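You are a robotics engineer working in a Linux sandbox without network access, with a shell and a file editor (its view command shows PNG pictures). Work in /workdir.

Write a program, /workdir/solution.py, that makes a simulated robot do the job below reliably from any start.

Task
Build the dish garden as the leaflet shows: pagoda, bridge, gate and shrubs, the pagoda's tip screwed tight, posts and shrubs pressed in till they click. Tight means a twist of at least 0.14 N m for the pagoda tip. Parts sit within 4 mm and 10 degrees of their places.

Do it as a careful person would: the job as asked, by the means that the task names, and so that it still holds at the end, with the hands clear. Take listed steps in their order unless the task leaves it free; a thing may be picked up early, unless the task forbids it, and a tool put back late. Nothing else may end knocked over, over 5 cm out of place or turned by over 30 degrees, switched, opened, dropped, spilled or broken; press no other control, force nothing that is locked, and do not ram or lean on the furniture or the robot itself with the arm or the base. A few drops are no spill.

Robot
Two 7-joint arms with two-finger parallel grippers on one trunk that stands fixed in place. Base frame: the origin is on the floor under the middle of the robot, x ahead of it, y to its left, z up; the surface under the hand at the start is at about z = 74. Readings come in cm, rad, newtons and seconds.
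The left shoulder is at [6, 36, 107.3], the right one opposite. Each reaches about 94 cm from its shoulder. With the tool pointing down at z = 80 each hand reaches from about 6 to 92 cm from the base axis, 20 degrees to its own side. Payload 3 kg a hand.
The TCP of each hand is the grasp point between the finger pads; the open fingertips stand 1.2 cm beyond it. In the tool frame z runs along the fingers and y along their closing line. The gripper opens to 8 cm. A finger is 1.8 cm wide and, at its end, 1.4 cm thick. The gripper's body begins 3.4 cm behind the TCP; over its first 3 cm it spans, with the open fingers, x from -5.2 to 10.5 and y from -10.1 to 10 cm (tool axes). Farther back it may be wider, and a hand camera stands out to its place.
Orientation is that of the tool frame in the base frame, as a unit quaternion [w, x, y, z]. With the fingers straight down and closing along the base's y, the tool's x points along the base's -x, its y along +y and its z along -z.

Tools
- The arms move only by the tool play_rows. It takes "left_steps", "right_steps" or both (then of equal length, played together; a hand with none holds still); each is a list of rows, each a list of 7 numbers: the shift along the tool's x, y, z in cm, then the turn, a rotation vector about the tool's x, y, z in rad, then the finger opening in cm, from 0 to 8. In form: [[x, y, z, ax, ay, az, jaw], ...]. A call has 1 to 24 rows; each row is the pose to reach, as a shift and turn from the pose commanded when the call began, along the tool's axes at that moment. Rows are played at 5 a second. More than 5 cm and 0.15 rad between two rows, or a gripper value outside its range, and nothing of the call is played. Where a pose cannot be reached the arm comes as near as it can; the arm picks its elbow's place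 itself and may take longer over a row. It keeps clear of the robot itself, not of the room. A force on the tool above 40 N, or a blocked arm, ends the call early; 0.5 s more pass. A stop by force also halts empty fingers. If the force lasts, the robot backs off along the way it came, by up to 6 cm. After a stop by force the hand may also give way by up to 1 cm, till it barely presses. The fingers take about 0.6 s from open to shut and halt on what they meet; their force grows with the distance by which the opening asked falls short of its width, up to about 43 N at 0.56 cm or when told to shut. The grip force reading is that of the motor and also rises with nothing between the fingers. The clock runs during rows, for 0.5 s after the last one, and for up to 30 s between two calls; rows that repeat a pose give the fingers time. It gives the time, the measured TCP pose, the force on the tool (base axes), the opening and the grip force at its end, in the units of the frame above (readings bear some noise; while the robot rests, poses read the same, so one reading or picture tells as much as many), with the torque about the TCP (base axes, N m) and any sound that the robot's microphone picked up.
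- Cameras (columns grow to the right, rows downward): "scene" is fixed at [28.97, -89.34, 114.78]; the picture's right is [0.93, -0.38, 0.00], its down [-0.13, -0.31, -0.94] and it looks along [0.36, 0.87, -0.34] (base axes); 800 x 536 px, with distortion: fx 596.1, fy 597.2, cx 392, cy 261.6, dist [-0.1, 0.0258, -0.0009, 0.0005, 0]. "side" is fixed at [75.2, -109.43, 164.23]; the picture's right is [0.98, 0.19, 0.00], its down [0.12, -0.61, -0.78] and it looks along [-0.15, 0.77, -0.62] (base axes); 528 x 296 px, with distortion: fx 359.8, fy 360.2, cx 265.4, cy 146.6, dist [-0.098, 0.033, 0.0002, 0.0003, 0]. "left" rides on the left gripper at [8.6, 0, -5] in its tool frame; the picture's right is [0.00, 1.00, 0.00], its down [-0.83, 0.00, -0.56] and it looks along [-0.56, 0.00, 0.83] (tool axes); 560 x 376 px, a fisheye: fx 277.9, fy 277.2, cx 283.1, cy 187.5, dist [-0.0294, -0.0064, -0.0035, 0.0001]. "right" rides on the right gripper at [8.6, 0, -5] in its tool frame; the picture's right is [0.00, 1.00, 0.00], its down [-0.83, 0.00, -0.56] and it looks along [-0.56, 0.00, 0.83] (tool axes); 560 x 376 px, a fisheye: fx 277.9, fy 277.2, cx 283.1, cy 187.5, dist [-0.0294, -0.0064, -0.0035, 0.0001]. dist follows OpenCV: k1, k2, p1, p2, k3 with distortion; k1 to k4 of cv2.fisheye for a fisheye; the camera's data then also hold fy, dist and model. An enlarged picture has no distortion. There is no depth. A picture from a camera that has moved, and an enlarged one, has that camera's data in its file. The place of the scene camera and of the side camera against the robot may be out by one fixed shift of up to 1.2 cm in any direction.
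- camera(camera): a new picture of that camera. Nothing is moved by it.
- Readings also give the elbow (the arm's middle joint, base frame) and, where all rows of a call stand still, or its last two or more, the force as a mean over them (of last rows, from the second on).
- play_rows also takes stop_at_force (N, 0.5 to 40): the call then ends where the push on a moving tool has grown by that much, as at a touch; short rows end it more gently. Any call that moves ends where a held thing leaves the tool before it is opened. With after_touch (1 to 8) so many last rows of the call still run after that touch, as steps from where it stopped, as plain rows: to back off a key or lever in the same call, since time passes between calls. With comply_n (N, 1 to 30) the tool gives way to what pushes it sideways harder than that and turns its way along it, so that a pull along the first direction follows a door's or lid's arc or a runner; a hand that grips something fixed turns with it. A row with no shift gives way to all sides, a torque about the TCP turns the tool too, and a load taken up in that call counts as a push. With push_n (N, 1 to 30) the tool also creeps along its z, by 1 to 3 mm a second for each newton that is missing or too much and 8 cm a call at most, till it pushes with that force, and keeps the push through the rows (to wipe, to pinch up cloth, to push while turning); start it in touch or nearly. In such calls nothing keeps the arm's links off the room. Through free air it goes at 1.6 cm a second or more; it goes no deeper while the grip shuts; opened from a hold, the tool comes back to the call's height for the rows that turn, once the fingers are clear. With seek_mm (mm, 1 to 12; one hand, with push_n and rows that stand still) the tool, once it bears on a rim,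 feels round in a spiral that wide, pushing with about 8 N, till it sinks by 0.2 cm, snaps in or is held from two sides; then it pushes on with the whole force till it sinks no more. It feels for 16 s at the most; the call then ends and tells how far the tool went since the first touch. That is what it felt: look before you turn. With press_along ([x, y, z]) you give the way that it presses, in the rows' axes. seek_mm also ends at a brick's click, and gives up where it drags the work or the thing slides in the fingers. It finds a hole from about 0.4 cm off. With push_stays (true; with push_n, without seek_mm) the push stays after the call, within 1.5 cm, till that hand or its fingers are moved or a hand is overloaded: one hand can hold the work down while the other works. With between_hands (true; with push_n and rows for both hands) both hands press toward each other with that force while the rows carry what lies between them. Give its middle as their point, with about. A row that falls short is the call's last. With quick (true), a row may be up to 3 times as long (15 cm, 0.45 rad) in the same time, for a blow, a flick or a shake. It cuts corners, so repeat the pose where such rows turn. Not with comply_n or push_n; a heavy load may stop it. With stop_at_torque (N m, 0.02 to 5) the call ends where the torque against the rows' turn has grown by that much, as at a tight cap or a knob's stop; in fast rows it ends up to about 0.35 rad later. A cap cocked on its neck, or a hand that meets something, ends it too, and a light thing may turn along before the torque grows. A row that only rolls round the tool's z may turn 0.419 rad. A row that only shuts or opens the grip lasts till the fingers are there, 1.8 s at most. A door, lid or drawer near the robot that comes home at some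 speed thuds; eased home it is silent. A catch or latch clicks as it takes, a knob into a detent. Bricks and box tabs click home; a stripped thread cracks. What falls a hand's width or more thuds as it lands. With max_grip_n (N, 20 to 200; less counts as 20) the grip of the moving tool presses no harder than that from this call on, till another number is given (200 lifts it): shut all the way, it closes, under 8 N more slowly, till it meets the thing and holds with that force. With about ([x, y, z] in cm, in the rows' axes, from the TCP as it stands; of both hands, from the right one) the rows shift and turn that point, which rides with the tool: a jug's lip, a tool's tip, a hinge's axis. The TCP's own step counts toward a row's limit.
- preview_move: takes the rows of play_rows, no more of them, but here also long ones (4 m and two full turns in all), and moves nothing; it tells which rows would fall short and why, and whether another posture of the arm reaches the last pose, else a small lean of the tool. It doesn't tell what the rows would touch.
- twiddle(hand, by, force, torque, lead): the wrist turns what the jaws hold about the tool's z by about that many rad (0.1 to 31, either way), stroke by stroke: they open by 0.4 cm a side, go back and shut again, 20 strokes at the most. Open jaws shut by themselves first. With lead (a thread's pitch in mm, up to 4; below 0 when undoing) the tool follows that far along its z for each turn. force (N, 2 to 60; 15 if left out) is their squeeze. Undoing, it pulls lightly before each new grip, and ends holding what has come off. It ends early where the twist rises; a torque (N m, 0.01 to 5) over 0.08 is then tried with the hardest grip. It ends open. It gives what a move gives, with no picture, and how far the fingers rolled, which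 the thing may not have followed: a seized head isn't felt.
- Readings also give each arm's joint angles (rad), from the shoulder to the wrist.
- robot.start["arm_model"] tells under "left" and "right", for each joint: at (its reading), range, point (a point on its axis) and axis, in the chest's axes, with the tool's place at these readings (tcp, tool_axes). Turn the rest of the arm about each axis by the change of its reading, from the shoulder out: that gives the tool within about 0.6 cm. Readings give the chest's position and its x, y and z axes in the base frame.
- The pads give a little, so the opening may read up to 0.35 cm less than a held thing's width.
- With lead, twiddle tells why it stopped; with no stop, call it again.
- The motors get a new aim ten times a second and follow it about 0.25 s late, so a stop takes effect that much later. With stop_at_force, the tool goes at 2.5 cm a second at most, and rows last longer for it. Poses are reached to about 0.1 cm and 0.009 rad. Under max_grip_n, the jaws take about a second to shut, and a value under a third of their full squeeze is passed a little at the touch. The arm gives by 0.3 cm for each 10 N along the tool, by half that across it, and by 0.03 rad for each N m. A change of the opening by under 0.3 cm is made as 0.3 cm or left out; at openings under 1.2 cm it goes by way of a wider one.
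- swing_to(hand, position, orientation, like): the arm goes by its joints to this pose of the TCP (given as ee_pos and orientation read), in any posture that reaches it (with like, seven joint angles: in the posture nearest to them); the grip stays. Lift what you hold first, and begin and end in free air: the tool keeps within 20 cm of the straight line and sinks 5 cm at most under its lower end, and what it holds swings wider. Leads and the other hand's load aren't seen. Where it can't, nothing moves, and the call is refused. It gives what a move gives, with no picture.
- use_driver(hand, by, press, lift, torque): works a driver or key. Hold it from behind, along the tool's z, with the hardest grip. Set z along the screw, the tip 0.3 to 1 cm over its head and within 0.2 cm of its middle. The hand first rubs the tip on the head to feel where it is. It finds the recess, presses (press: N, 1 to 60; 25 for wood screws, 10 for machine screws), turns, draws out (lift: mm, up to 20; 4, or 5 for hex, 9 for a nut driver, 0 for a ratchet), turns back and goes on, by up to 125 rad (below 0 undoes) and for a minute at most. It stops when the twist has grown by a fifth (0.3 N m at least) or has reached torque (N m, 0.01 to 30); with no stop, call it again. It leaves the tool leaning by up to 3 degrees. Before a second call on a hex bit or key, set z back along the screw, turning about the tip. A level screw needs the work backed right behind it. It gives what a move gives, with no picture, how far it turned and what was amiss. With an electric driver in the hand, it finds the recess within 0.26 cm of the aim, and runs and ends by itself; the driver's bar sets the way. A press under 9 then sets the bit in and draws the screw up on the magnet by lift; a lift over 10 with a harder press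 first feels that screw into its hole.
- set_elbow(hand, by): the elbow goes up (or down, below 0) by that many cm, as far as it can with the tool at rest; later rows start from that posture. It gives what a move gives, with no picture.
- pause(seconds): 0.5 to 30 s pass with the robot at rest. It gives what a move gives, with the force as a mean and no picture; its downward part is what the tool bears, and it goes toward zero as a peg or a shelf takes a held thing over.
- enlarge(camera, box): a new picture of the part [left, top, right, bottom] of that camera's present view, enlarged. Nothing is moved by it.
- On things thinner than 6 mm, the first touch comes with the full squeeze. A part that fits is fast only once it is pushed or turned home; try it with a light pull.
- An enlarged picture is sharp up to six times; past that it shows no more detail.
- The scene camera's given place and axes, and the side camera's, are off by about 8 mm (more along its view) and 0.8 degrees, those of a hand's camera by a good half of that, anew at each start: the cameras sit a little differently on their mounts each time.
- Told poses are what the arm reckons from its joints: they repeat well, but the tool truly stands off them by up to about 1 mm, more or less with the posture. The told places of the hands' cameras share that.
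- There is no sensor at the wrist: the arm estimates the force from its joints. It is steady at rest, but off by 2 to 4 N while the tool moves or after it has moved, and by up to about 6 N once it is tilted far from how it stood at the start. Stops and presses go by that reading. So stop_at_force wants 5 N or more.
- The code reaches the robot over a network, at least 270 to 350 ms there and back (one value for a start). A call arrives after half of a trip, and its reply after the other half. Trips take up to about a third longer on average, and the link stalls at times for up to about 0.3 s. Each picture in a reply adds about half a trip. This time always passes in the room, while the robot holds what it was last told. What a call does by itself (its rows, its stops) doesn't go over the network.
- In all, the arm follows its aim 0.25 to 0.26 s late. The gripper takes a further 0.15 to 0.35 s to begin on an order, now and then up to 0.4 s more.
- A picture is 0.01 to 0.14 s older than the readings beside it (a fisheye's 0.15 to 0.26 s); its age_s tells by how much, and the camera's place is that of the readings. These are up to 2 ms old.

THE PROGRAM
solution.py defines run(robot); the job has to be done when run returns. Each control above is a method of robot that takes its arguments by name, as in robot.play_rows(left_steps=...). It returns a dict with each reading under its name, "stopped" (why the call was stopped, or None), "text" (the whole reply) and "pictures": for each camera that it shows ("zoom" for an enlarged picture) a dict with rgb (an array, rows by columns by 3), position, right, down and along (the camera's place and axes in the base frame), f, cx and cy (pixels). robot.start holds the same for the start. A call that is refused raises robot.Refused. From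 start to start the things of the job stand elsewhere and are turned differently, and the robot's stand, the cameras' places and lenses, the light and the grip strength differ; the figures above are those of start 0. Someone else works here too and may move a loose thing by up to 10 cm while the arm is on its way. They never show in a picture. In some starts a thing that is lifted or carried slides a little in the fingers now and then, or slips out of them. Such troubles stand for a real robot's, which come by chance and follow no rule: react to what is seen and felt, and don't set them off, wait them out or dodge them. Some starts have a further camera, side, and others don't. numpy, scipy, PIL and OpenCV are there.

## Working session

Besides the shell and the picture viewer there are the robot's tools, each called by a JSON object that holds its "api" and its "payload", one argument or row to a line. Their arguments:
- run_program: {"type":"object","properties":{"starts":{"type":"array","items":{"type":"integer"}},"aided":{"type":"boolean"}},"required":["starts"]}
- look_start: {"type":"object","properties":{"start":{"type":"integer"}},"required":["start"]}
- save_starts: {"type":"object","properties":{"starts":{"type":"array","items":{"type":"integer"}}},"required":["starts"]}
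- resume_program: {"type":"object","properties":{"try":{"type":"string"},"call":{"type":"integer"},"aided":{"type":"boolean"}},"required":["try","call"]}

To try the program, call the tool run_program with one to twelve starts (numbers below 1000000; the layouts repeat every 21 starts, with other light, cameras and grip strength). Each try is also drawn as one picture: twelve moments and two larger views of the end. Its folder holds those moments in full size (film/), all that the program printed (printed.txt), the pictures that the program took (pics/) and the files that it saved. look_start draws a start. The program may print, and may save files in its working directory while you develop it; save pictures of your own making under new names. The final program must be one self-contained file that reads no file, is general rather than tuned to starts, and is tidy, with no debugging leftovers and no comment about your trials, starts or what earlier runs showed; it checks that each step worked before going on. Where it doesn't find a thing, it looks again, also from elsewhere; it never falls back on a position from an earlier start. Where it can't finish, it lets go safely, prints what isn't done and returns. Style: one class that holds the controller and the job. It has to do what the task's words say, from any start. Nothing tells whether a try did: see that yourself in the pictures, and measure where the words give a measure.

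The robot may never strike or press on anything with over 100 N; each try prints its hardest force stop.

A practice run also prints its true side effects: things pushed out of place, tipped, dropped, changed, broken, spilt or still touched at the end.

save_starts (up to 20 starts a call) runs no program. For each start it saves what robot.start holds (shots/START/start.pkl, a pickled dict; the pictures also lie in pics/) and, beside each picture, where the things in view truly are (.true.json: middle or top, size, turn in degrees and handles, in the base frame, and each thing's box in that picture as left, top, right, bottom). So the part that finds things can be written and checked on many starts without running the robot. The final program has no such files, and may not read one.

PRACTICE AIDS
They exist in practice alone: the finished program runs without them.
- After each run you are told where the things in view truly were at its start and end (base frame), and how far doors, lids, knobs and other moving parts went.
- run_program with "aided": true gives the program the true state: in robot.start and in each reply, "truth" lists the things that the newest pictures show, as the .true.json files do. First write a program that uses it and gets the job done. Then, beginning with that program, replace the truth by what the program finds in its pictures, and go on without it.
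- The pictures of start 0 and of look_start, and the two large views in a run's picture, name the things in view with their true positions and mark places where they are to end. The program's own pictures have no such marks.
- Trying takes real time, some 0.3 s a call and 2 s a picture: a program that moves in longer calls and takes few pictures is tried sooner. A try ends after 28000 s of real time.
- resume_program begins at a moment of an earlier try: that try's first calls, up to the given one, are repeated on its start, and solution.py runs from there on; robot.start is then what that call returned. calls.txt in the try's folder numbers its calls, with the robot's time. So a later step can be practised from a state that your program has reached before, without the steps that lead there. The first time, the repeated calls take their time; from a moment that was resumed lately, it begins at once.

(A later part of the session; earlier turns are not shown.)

{"api": "run_program", "payload": {
  "starts": [0],
  "aided": true
}}

```text
start 0: the program ran to its end; ended at 87 s after 23 calls; force stops 0; side effects: none; picture: runs/008_start0/film.png
truly, at the start (base frame, cm): garden dish middle [68.6, -2.3, 82.4], turned -91.0 degrees; pagoda plinth middle [64.4, -32.6, 75.7], turned 146.0 degrees; large roof middle [90.1, -35.1, 75.0], turned 176.0 degrees; large storey middle [75.7, -33.7, 74.9], turned -83.0 degrees; medium roof middle [45.0, -28.3, 74.9], turned -12.0 degrees; small storey middle [40.7, -6.8, 74.8], turned -167.0 degrees; small roof middle [69.0, -45.3, 74.8], turned -165.0 degrees; bridge railing middle [67.4, 39.1, 78.0], turned -97.0 degrees; bridge railing middle [66.0, 28.2, 78.0], turned -97.0 degrees; bridge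 deck middle [47.7, -20.8, 75.2], turned 177.0 degrees; gate lintel middle [49.7, -0.1, 74.7], turned 164.0 degrees; pagoda tip middle [72.2, -23.3, 75.1], turned 1.0 degrees; gate post middle [60.3, 38.5, 79.2], turned 83.0 degrees; gate post middle [59.5, 32.5, 79.2], turned 83.0 degrees; green shrub middle [90.1, 25.0, 75.9], turned 106.0 degrees; red shrub middle [56.6, 41.1, 76.3], turned -148.0 degrees
truly, at the end (base frame, cm): garden dish middle [68.6, -2.3, 82.4], turned -91.0 degrees; pagoda plinth middle [64.4, -32.6, 75.7], turned 146.0 degrees; large roof middle [90.1, -35.1, 75.0], turned 176.0 degrees; large storey middle [75.7, -33.7, 74.9], turned -83.0 degrees; medium roof middle [45.0, -28.3, 74.9], turned -12.0 degrees; small storey middle [40.7, -6.8, 74.8], turned -167.0 degrees; small roof middle [69.0, -45.3, 74.8], turned -165.0 degrees; bridge railing middle [67.4, 39.1, 78.0], turned -97.0 degrees; bridge railing middle [66.0, 28.2, 78.0], turned -97.0 degrees; bridge deck middle [47.7, -20.8, 75.2], turned 177.0 degrees; gate lintel middle [49.7, -0.1, 74.7], turned 164.0 degrees; pagoda tip middle [72.2, -23.3, 75.1], turned 1.0 degrees; gate post middle [60.3, 38.5, 79.2], turned 83.0 degrees; gate post middle [59.5, 32.5, 79.2], turned 83.0 degrees; green shrub middle [90.1, 25.0, 75.9], turned 106.0 degrees; red shrub middle [56.6, 41.1, 76.3], turned -148.0 degrees
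   -0.29 -0.01  0.14] [0.]
r [ 88. -45.  85.] err 0.13 0.30 [-0.21  1.02  0.11  1.16  0.29  0.64 -0.9 ] sim [-0.03  0.    0.04 -0.   -0.04 -0.    0.02] nat [-0.03  0.    0.04 -0.   -0.05 -0.01  0.02] [0.]
r [ 60. -30.  95.] err 0.08 0.14 [-0.1   0.15  0.21  2.22 -0.05  0.77 -1.42] sim [ 0.01 -0.   -0.02 -0.    0.01  0.   -0.01] nat [ 0.21 -0.   -0.21 -0.    0.05  0.   -0.04] [0.]
r [ 74. -10. 100.] err 0.08 0.16 [ 0.24  0.43  0.1   1.86 -1.06  0.29 -1.88] sim [ 0.  0. -0. -0. -0. -0.  0.] nat [ 0.49  0.03 -0.53  0.06  0.46 -0.14 -0.29] [2.3]
r [ 74. -10. 100.] err 0.06 0.35 [ 0.56  1.03 -0.04  0.7  -0.59  1.79 -1.05] sim [ 0.   -0.   -0.01  0.   -0.   -0.   -0.  ] nat [ 0.06  0.   -0.15  0.01  0.11 -0.03 -0.03] [0.4]
r [52. -5. 95.] err 0.13 0.40 [-0.09  0.16  0.58  2.33  1.19  0.65 -2.09] sim [-0.03  0.    0.03 -0.    0.   -0.    0.  ] nat [ 0.46 -0.02 -0.48 -0.01  0.07  0.06 -0.03] [0.8]
r [ 55. -25.  85.] err 0.09 0.78 [-0.17  0.34  0.2   2.31  1.07  0.84  0.7 ] sim [-0.02 -0.    0.02  0.01  0.02 -0.01 -0.01] nat [ 0.01 -0.   -0.01  0.01  0.02 -0.   -0.02] [0.6]
r [ 55. -25.  85.] err 0.04 0.16 [-0.31  0.31  0.44  2.37  0.78  0.57 -2.15] sim [-0.01 -0.    0.01  0.    0.   -0.   -0.  ] nat [ 0.27 -0.02 -0.27 -0.01  0.11  0.05 -0.07] [0.4]
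r [ 55. -30. 105.] err 0.10 0.36 [-0.22 -0.15  0.33  2.29  0.06  0.99  0.08] sim [-0.    0.01  0.   -0.01 -0.    0.01  0.  ] nat [ 0.34  0.01 -0.33 -0.01 -0.06  0.    0.04] [0.]
r [ 45. -38. 108.] err 0.11 0.28 [-0.25 -0.5   0.18  2.53  0.1   1.1  -0.13] sim [-0.01 -0.    0.01  0.01  0.01 -0.   -0.01] nat [ 0.2   0.   -0.18  0.01 -0.1  -0.01  0.08] [0.]
l [52.  5. 95.] err 0.12 0.31 [ 0.61  0.14 -0.14  2.32  1.28  0.73 -2.13] sim [ 0.03  0.   -0.03 -0.    0.01  0.01 -0.  ] nat [-0.24  0.    0.24 -0.   -0.02 -0.02  0.01] [0.8]
l [60. 25. 95.] err 0.14 0.28 [ 0.48  0.18 -0.29  2.19  0.07  0.79 -3.  ] sim [ 0.04 -0.   -0.04  0.    0.   -0.   -0.  ] nat [-0.28 -0.01  0.29  0.01 -0.08 -0.    0.05] [0.]
l [ 65. -15.  97.] err 0.16 0.31 [ 1.02  0.8  -0.46  1.26  0.4   0.99 -0.26] sim [-0.03 -0.01  0.05 -0.   -0.04 -0.    0.02] nat [-0.32 -0.05  0.46  0.01 -0.38 -0.04  0.18] [0.]
l [90. 40. 88.] err 0.20 0.14 [ 0.26  1.02 -0.39  1.28  0.79  0.35 -0.53] sim [ 0.01  0.   -0.02 -0.01  0.01  0.01 -0.  ] nat [-0.33 -0.06  0.42  0.05 -0.76 -0.1   0.44] [0.5]
l [ 55.  30. 105.] err 0.06 0.51 [ 1.02 -0.22 -0.87  2.29 -0.2   1.    0.28] sim [ 0.03 -0.   -0.03 -0.01 -0.    0.01 -0.  ] nat [-0.9   0.08  0.87 -0.    0.2  -0.01 -0.16] [0.]
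```

```bash
cd /workdir; ls; wc -l p*_*.py; cat p1_geometry.py
```

```text
ba.py
ba2.py
build.py
dev.py
dishviews.pkl
eye0.pkl
lib0.py
m1.py
m2.py
m3.py
m4.py
mont.py
ortho.py
p1_geometry.py
p2_shapes.py
p3_vision.py
p4_arm.py
pics
runs
shots
solution.py
start0
tr.py
v
x_kin.py
   99 p1_geometry.py
  154 p2_shapes.py
  168 p3_vision.py
   88 p4_arm.py
  509 total
"""Build the dish garden: pagoda, bridge, shrubs and gate, in the leaflet's order.

Lengths are in cm. A pose is a 4 x 4 matrix. Things are found by their colour and then measured by
fitting their known edges to the pictures of the hand cameras, which are calibrated on the dish.
"""
import itertools
from types import SimpleNamespace

import cv2
import numpy as np
from scipy import ndimage
from scipy.spatial.transform import Rotation

X, Y, Z = np.eye(3)
HANDS = ("left", "right")
TABLE = 74.0

# The dish in its own frame: x runs toward the pagoda's end, y away from the name plate.
LAWN, ROD_TOP = 3.3, 16.92
ROD, BRIDGE = (8.5, 4.0), (-1.0, -3.5)
SHRUB_SOCKETS = ((-2.0, 5.8), (-10.0, 6.0), (10.8, -5.5))
POST_SOCKETS = ((-10.0, -0.4), (-10.0, -6.6))


# ------------------------------------------------------------------------------------ poses

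def pose(position=(0, 0, 0), rotvec=(0, 0, 0)):
    T = np.eye(4)
    T[:3, :3] = cv2.Rodrigues(np.asarray(rotvec, float))[0]
    T[:3, 3] = position
    return T


def shift(x=0.0, y=0.0, z=0.0):
    return pose((x, y, z))


def turn(axis, degrees):
    return pose(rotvec=np.asarray(axis, float) * np.radians(degrees))


def flat(x, y, z, yaw):
    return pose((x, y, z), Z * np.radians(yaw))


def moved(T, by):
    """The pose T shifted along the axes of its parent frame."""
    return pose(by) @ T


def inv(T):
    out = np.eye(4)
    out[:3, :3] = T[:3, :3].T
    out[:3, 3] = -T[:3, :3].T @ T[:3, 3]
    return out


def carry(T, points):
    return np.asarray(points, float) @ T[:3, :3].T + T[:3, 3]


def rotvec_of(T):
    return Rotation.from_matrix(T[:3, :3]).as_rotvec()


def yaw_of(T):
    return np.degrees(np.arctan2(T[1, 0], T[0, 0]))


def unit(v):
    v = np.asarray(v, float)
    return v / (np.linalg.norm(v, axis=-1, keepdims=True) + 1e-12)


def angle(a, b):
    return np.degrees(np.arccos(np.clip(unit(a) @ unit(b), -1, 1)))


def swing(a, b):
    """The smallest rotation that takes direction a to direction b."""
    return turn(unit(np.cross(a, b)), angle(a, b))


def gap(A, B):
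    return np.linalg.norm(A[:3, 3] - B[:3, 3])


def twist(A, B):
    return np.degrees(np.linalg.norm(rotvec_of(inv(A) @ B)))


def blend(A, B, share):
    return pose((B[:3, 3] - A[:3, 3]) * share) @ A @ pose(rotvec=rotvec_of(inv(A) @ B) * share)


DOWN = turn(Y, 180)
LEAFLET_FACE = shift(z=0.35) @ turn(X, 60.1)
```

```bash
cd /workdir; cat p2_shapes.py; cat p3_vision.py
```

```text
# ----------------------------------------------------------------------------------- shapes
# A shape is a list of edges (two ends, the normals of the two faces beside it, and whether it
# shows only as an outline) with a list of convex solids (face planes) that hide what is behind.

def oblong(width, depth, z, x=0.0, y=0.0):
    return np.array([[x + i * width / 2, y + j * depth / 2, z] for i, j in ((1, -1), (1, 1), (-1, 1), (-1, -1))])


def circle(radius, z, x=0.0, y=0.0, sides=36):
    a = (np.arange(sides) + 0.5) * 2 * np.pi / sides
    return np.c_[x + radius * np.cos(a), y + radius * np.sin(a), np.full(sides, z)]


def loft(rings, creases=None, round_=False):
    """A solid through a stack of convex rings; only the rings in creases are sharp edges."""
    rings = [np.asarray(r, float) for r in rings]
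    nexts = [np.roll(r, -1, 0) for r in rings]
    up = unit(np.cross(rings[0][1] - rings[0][0], rings[0][2] - rings[0][1]))
    ends = np.tile(up, (len(rings[0]), 1))
    faces = [-ends] + [unit(np.cross(n - r, s - r)) for r, n, s in zip(rings, nexts, rings[1:])] + [ends]
    edges, solids = [], []
    for k, (ring, after) in enumerate(zip(rings, nexts)):
        soft = creases is not None and k not in creases
        edges += [(*edge, soft) for edge in zip(ring, after, faces[k], faces[k + 1])]
    for low, high, sides in zip(rings, rings[1:], faces[1:]):
        edges += [(*edge, round_) for edge in zip(low, high, sides, np.roll(sides, 1, 0))]
        solids.append(np.r_[np.c_[sides, (sides * low).sum(1)], [[*-up, -up @ low[0]], [*up, up @ high[0]]]])
    return edges, solids


def block(width, depth, low, high, x=0.0, y=0.0):
    return loft([oblong(width, depth, low, x, y), oblong(width, depth, high, x, y)])


def lathe(profile, creases=None, x=0.0, y=0.0):
    return loft([circle(r, z, x, y) for r, z in profile], creases, round_=True)


def drawn(points, normal=Z, closed=True):
    """Lines on a face: the rim of a hole or the border of a painted patch."""
    points = np.asarray(points, float)
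    pairs = list(zip(points, np.roll(points, -1, 0)))
    return [(a, b, normal, normal, False) for a, b in (pairs if closed else pairs[:-1])], []


def placed(T, shape):
    R = T[:3, :3]
    edges = [(carry(T, a), carry(T, b), R @ m, R @ n, soft) for a, b, m, n, soft in shape[0]]
    return edges, [place_solid(T, planes) for planes in shape[1]]


def place_solid(T, planes):
    normals = planes[:, :3] @ T[:3, :3].T
    return np.c_[normals, planes[:, 3] + normals @ T[:3, 3]]


def model(shapes, step=0.15, rough=()):
    """Points along the edges of some shapes; the outline of the rough ones counts for less."""
    rows, solids = [], []
    for index, (edges, hulls) in enumerate(list(shapes) + list(rough)):
        solids += hulls
        for a, b, m, n, soft in edges:
            count = max(1, int(np.linalg.norm(b - a) / step))
            slack = 0.25 if index >= len(shapes) else 0.0
            rows += [np.r_[a + (b - a) * (i + 0.5) / count, unit(b - a), m, n, soft, slack] for i in range(count)]
    rows = np.array(rows)
    return SimpleNamespace(points=rows[:, :3], along=rows[:, 3:6], face_a=rows[:, 6:9], face_b=rows[:, 9:12],
                           soft=rows[:, 12] > 0, slack=rows[:, 13], solids=solids,
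                           middle=(rows[:, :3].min(0) + rows[:, :3].max(0)) / 2)


def storey_shapes(width, low, high):
    side, half = width / 2 + 0.02, 0.175 * width
    sill, top = low + 0.15 * (high - low), low + 0.75 * (high - low)
    pane = drawn([[side, -half, sill], [side, half, sill], [side, half, top], [side, -half, top]], X)
    return [block(width, width, low, high), drawn(oblong(0.88, 0.88, high)), drawn(oblong(0.88, 0.88, low), -Z),
            *(placed(turn(Z, 90 * k), pane) for k in range(4))]


def plinth_shapes():
    return [block(4.8, 4.8, 0, 1.4), drawn(oblong(0.88, 0.88, 0), -Z), *storey_shapes(3.6, 1.4, 3.4)]


def roof_shapes(width, ridge, height):
    rings = [oblong(width, width, 0), oblong(width, width, 0.9), oblong(ridge, ridge, height)]
    return [loft(rings), drawn(oblong(0.88, 0.88, height)), drawn(oblong(0.88, 0.88, 0), -Z)]


def tip_shapes():
    onion = [(0.46, 1.3), (0.77, 2.05), (0.65, 2.3), (0.3, 2.8), (0.09, 3.6)]
    return [lathe([(1.085, 0), (1.085, 1.3)]), drawn(circle(0.337, 0, sides=16), -Z), lathe(onion, ())]


def deck_shapes():
    def top(x):
        return 2.4 - 1.32 * (x / 5) ** 2
    side = np.array([[-5, 0, 0], [5, 0, 0], *([x, 0, top(x)] for x in np.linspace(5, -5, 15))])
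    span = np.linspace(-2.385, 2.385, 7)
    ends = [drawn([[x, -2.5, 0], [x, 2.5, 0], [x, 2.5, 1.08], [x, -2.5, 1.08]], X * np.sign(x)) for x in (-5, 5)]
    slots = [drawn([[x, y - 0.28, top(x)] for x in span] + [[x, y + 0.28, top(x)] for x in span[::-1]])
             for y in (-1.7, 1.7)]
    return [loft([side + [0, y, 0] for y in (2.5, -2.5)], round_=True), *ends, *slots]


def railing_shapes():
    def arch(x):
        return 3.92 - 0.56 * (x / 3.9) ** 2
    def rail(radius, points):
        return loft([circle(radius, 0, sides=12)[:, [2, 0, 1]] + p for p in points], (0, len(points) - 1), True)
    return [block(4.6, 0.45, 0, 1.7), rail(0.22, [[-3.6, 0, 1.83], [3.6, 0, 1.83]]),
            rail(0.24, [[x, 0, arch(x)] for x in np.linspace(-4.05, 4.05, 7)]),
            *(block(0.38, 0.44, 1.6, arch(x), x) for x in (-3.6, -1.8, 0, 1.8, 3.6))]


def post_shapes():
    return [lathe([(0.26, -1.2), (0.4, -1.03), (0.4, 0)], (0, 2)), lathe([(0.765, 0), (0.765, 1.0)]),
            lathe([(0.745, 1.0), (0.745, 6.63)]), lathe([(0.3, 6.63), (0.3, 7.53), (0.16, 7.73)], (0, 2))]


def shrub_shapes():
    return [lathe([(0.17, -1.2), (0.3, -1.02), (0.3, 0)], (0, 2)),
            lathe([(0.655, 0), (0.52, 0.35), (0.47, 0.8), (0.48, 1.3)], (0,))]


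def crown_shapes():
    return [lathe([(1.9 * np.sin(a), 3.1 - 1.9 * np.cos(a)) for a in np.radians(np.arange(15, 180, 15))], ())]


def lintel_shapes():
    holes = [drawn(circle(0.363, z, x, sides=16), n) for x in (-3.1, 3.1) for z, n in ((0, -Z), (1.4, Z))]
    return [block(10.4, 2.0, 0, 1.4), *holes]


def dish_shapes():
    shapes = [drawn(oblong(29.82, 19.82, 3.56)), drawn(oblong(28.6, 18.6, 3.56))]
    for spots, radii in ((SHRUB_SOCKETS, (0.75, 0.313)), (POST_SOCKETS, (0.85, 0.426))):
        shapes += [drawn(circle(r, LAWN, x, y, 20)) for x, y in spots for r in radii]
    for i in (-1, 1):
        shapes.append(block(0.45, 6.15, LAWN, LAWN + 0.65, BRIDGE[0] + i * 5.36, BRIDGE[1]))
        shapes += [block(1.48, 0.45, LAWN, LAWN + 0.65, BRIDGE[0] + i * 4.4, BRIDGE[1] + j * 2.85) for j in (-1, 1)]
    stud = [(0.293, 15.54), (0.293, ROD_TOP - 0.1), (0.2, ROD_TOP)]
    return shapes + [block(0.74, 0.74, LAWN, 15.34, *ROD), lathe(stud, (2,), *ROD)]


def leaflet_shapes():
    lines = [drawn([[x, 0.83, 0], [x, 27.17, 0]], closed=False) for x in np.linspace(-20.04, 20.04, 5)]
    lines += [drawn([[-20.04, y, 0], [20.04, y, 0]], closed=False) for y in np.linspace(0.83, 27.17, 4)]
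    return [placed(LEAFLET_FACE, shape) for shape in (block(42.2, 30.15, -0.3, 0, y=15.075), *lines)]


def rack_shapes():
    return [block(21.05, 20.4, 0, 1.95), *(drawn(circle(0.32, 1.95, x, 7.28, 12)) for x in (-7.23, 0, 7.23))]


# ----------------------------------------------------------------------------------- vision

def project(view, points):
    x, y, z = ((np.atleast_2d(points) - view.T[:3, 3]) @ view.T[:3, :3]).T
    if view.lens == "fisheye":
        r = np.hypot(x, y) + 1e-9
        t = np.minimum(np.arctan2(r, z), 1.4)
        scale = t * np.polyval([*view.dist[::-1], 1], t * t) / r
    else:
        scale = 1 / np.maximum(z, 1e-3)
        if view.lens == "radial":
            scale = scale * np.polyval([view.dist[1], view.dist[0], 1], np.minimum((x * x + y * y) * scale ** 2, 1.5))
    return np.c_[view.cx + view.fx * x * scale, view.cy + view.fy * y * scale]


def sample(image, uv):
    """The picture's values at any array of pixel positions."""
    rows = uv.reshape(-1, 2).astype(np.float32)
    rows = np.r_[rows, np.zeros((-len(rows) % 256, 2), np.float32)].reshape(-1, 256, 2)
    values = cv2.remap(image, rows, None, cv2.INTER_LINEAR, borderMode=cv2.BORDER_REPLICATE)
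    return values.reshape(-1, *image.shape[2:])[:uv.size // 2].reshape(*uv.shape[:-1], *image.shape[2:])


def hidden(eye, points, solids, depth=0.03):
    """Which points lie behind one of the convex solids as seen from the eye."""
    out = np.zeros(len(points), bool)
    rays = points - eye
    for planes in solids:
        room = planes[:, 3] - depth - planes[:, :3] @ eye
        rate = rays @ planes[:, :3].T
        cross = room / np.where(np.abs(rate) < 1e-9, 1e-9, rate)
        enter = np.where(rate < 0, cross, 0).max(1)
        out |= np.maximum(enter, 0) < np.where(rate >= 0, cross, 1).min(1).clip(max=1)
    return out


def in_sight(view, points, margin=4):
    uv = project(view, points)
    ahead = unit(points - view.T[:3, 3]) @ view.T[:3, 2] > 0.45
    inside = ((uv >= margin) & (uv < np.array(view.rgb.shape[1::-1]) - margin)).all(1)
    return ahead & inside & ~hidden(view.T[:3, 3], points, view.screens, -0.1)


def outline(view, shape, T):
    """The edges of a model that the view should show: points, pixels and normals in the picture."""
    eye = carry(inv(T), view.T[:3, 3])
    sight = unit(eye - shape.points)
    a, b = (shape.face_a * sight).sum(1), (shape.face_b * sight).sum(1)
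    rim = (a > 0) != (b > 0)
    index = np.flatnonzero(np.where(shape.soft, rim, np.maximum(a, b) > 0.08))
    index = index[np.abs((shape.along[index] * sight[index]).sum(1)) < 0.97]
    index = index[~hidden(eye, shape.points[index], shape.solids)]
    index = index[in_sight(view, carry(T, shape.points[index]))]
    points = carry(T, shape.points[index])
    uv = project(view, points)
    along = unit(project(view, points + 0.01 * shape.along[index] @ T[:3, :3].T) - uv)
    return SimpleNamespace(index=index, points=points, uv=uv, normal=along[:, ::-1] * [1, -1], rim=rim[index])


def find_edges(view, shape, T, reach):
    """For each expected edge point, how far off the nearest strong edge lies (reach is in cm)."""
    seen = outline(view, shape, T)
    seen.slope = np.stack([((project(view, seen.points + 0.01 * e) - seen.uv) * seen.normal).sum(1) * 100
                           for e in np.eye(3)], 1)
    seen.miss = seen.weight = seen.strength = np.zeros(len(seen.index))
    if len(seen.index) == 0:
        return seen
    scale = np.linalg.norm(seen.slope, axis=1)
    slack = shape.slack[seen.index] * scale
    window = np.maximum(np.maximum(reach * scale, slack * 1.5), 1.5)
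    half = min(2.0 * window.max(), 70)
    offsets = np.linspace(-half, half, 2 * int(half) + 1 if half > 12 else 49)
    line = seen.uv[:, None] + offsets[:, None] * seen.normal[:, None]
    tangent = (seen.normal[:, ::-1] * [1, -1])[:, None]
    profile = sum(sample(view.smooth, line + k * tangent) for k in (-1.5, 0, 1.5)) / 3
    step = offsets[1] - offsets[0]
    level = ndimage.uniform_filter1d(profile.mean(2), 2 * int(8 / step) + 1, axis=1)
    change = np.linalg.norm(np.gradient(profile, step, axis=1), axis=2)
    strength = change / np.sqrt(level + 10) * view.gain
    left, mid, right = change[:, :-2], change[:, 1:-1], change[:, 2:]
    merit = np.sqrt(strength[:, 1:-1]) * np.exp(-0.5 * (offsets[1:-1] / window[:, None]) ** 2)
    best = np.where((mid >= left) & (mid >= right), merit, 0).argmax(1)
    rows = np.arange(len(best))
    l, m, r = left[rows, best], mid[rows, best], right[rows, best]
    seen.miss = offsets[best + 1] + step * np.clip(0.5 * (l - r) / np.minimum(l - 2 * m + r, -1e-6), -1, 1)
    seen.strength = strength[rows, best + 1]
    seen.close = np.abs(seen.miss) < np.maximum(1.3, 0.05 * scale) + slack
    sure = seen.strength ** 2 / (seen.strength ** 2 + 1)
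    seen.weight = sure / (1 + (seen.miss / (0.5 * window)) ** 2) ** 2 / (1 + (0.03 * scale) ** 2 + slack ** 2)
    return seen


def narrowing(reach):
    return [r for r in (1.2, 0.8, 0.8, 0.5, 0.5, 0.3, 0.3, 0.2, 0.2, 0.12, 0.12, 0.07, 0.07, 0.04, 0.04) if r <= reach]


def fit(views, shape, T, spread, reach=0.3, axes=np.eye(3)):
    """Move a model onto the edges in the views.

    spread tells how far it may shift (cm) and turn (degrees) along the three given axes.
    Returns the pose and the share of its edges that were found.
    """
    prior = 1 / (np.array(spread, float) * np.repeat([1, np.pi / 180], 3) + 1e-6) ** 2
    total, share = np.zeros(6), 0.0
    for window in narrowing(reach):
        middle = carry(T, shape.middle)
        H, b, found, expected = np.diag(prior), -prior * total, 0.0, 0
        for view in views:
            seen = find_edges(view, shape, T, window)
            if len(seen.index):
                J = np.c_[seen.slope @ axes, np.cross(seen.points - middle, seen.slope) @ axes]
                H = H + J.T @ (J * seen.weight[:, None])
                b = b + J.T @ (seen.weight * seen.miss)
                found += (seen.close * np.clip(seen.strength, 0, 1)).sum()
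                expected += len(seen.index)
        step = np.linalg.solve(H, b)
        total += step
        T = pose(middle + axes @ step[:3], axes @ step[3:]) @ pose(-middle) @ T
        share = found / max(expected, 25)
    return T, share


def edge_maps(view, blur):
    """Edge strength for eight directions, widened so that a coarse search finds it."""
    image = cv2.GaussianBlur(view.smooth, (0, 0), max(0.4 * blur, 0.5))
    gx, gy = (cv2.Sobel(image, cv2.CV_32F, *d) / 8 for d in ((1, 0), (0, 1)))
    norm = view.gain * max(0.5 * blur, 1) / np.sqrt(cv2.blur(image.mean(2), (9, 9)) + 10)
    maps = np.array([np.linalg.norm(gx * np.cos(a) + gy * np.sin(a), axis=2) * norm
                     for a in np.arange(8, dtype=np.float32) * np.float32(np.pi / 8)])
    maps = np.maximum(maps - 0.8 * np.roll(maps, 4, 0), 0)
    return np.array([cv2.GaussianBlur(m / (m + 1.5), (0, 0), max(0.5 * blur, 0.5)) for m in maps])


def search(view, shape, guesses, radius, keep=3):
    """Slide each guessed pose over the picture, level and within radius, and keep the best few."""
    middle = carry(guesses[0], shape.middle)
    scale = view.fx / np.linalg.norm(middle - view.T[:3, 3])
    pitch = max(radius / 8, 1.5 / scale)
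    maps = edge_maps(view, pitch * scale)
    grid = np.array([(x, y, 0) for x, y in itertools.product(np.arange(-radius, radius + 1e-6, pitch), repeat=2)])
    slides = project(view, middle + grid) - project(view, middle)
    results = []
    for T in guesses:
        seen = outline(view, shape, T)
        if len(seen.index) < 12:
            continue
        pick = slice(None, None, 1 + len(seen.index) // 160)
        bins = np.round(np.arctan2(seen.normal[pick, 1], seen.normal[pick, 0]) * 8 / np.pi).astype(int) % 8
        uv = np.round(seen.uv[pick] + slides[:, None]).astype(int)
        weights = np.where(seen.rim[pick], 1.0, 0.6)
        values = maps[bins, uv[..., 1].clip(0, maps.shape[1] - 1), uv[..., 0].clip(0, maps.shape[2] - 1)]
        scores = values @ weights / weights.sum()
        results.append((scores.max(), moved(T, grid[scores.argmax()])))
    return [T for _, T in sorted(results, key=lambda r: -r[0])[:keep]]


def make_view(picture, correction=np.eye(4), screens=()):
    T = np.eye(4)
    T[:3] = np.array([picture[k] for k in ("right", "down", "along", "position")], float).T
    T[:3, :3] = Rotation.from_matrix(T[:3, :3]).as_matrix()
    rgb = np.asarray(picture["rgb"])
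    return SimpleNamespace(T=T @ correction, told=T, rgb=rgb, screens=list(screens), gain=2.5,
                           smooth=cv2.GaussianBlur(rgb.astype(np.float32), (0, 0), 0.9),
                           fx=picture["f"], fy=picture.get("fy", picture["f"]),
                           cx=picture["cx"] - 0.3, cy=picture["cy"] - 0.3,
                           lens=picture.get("model", "pinhole"), dist=picture.get("dist"))
```

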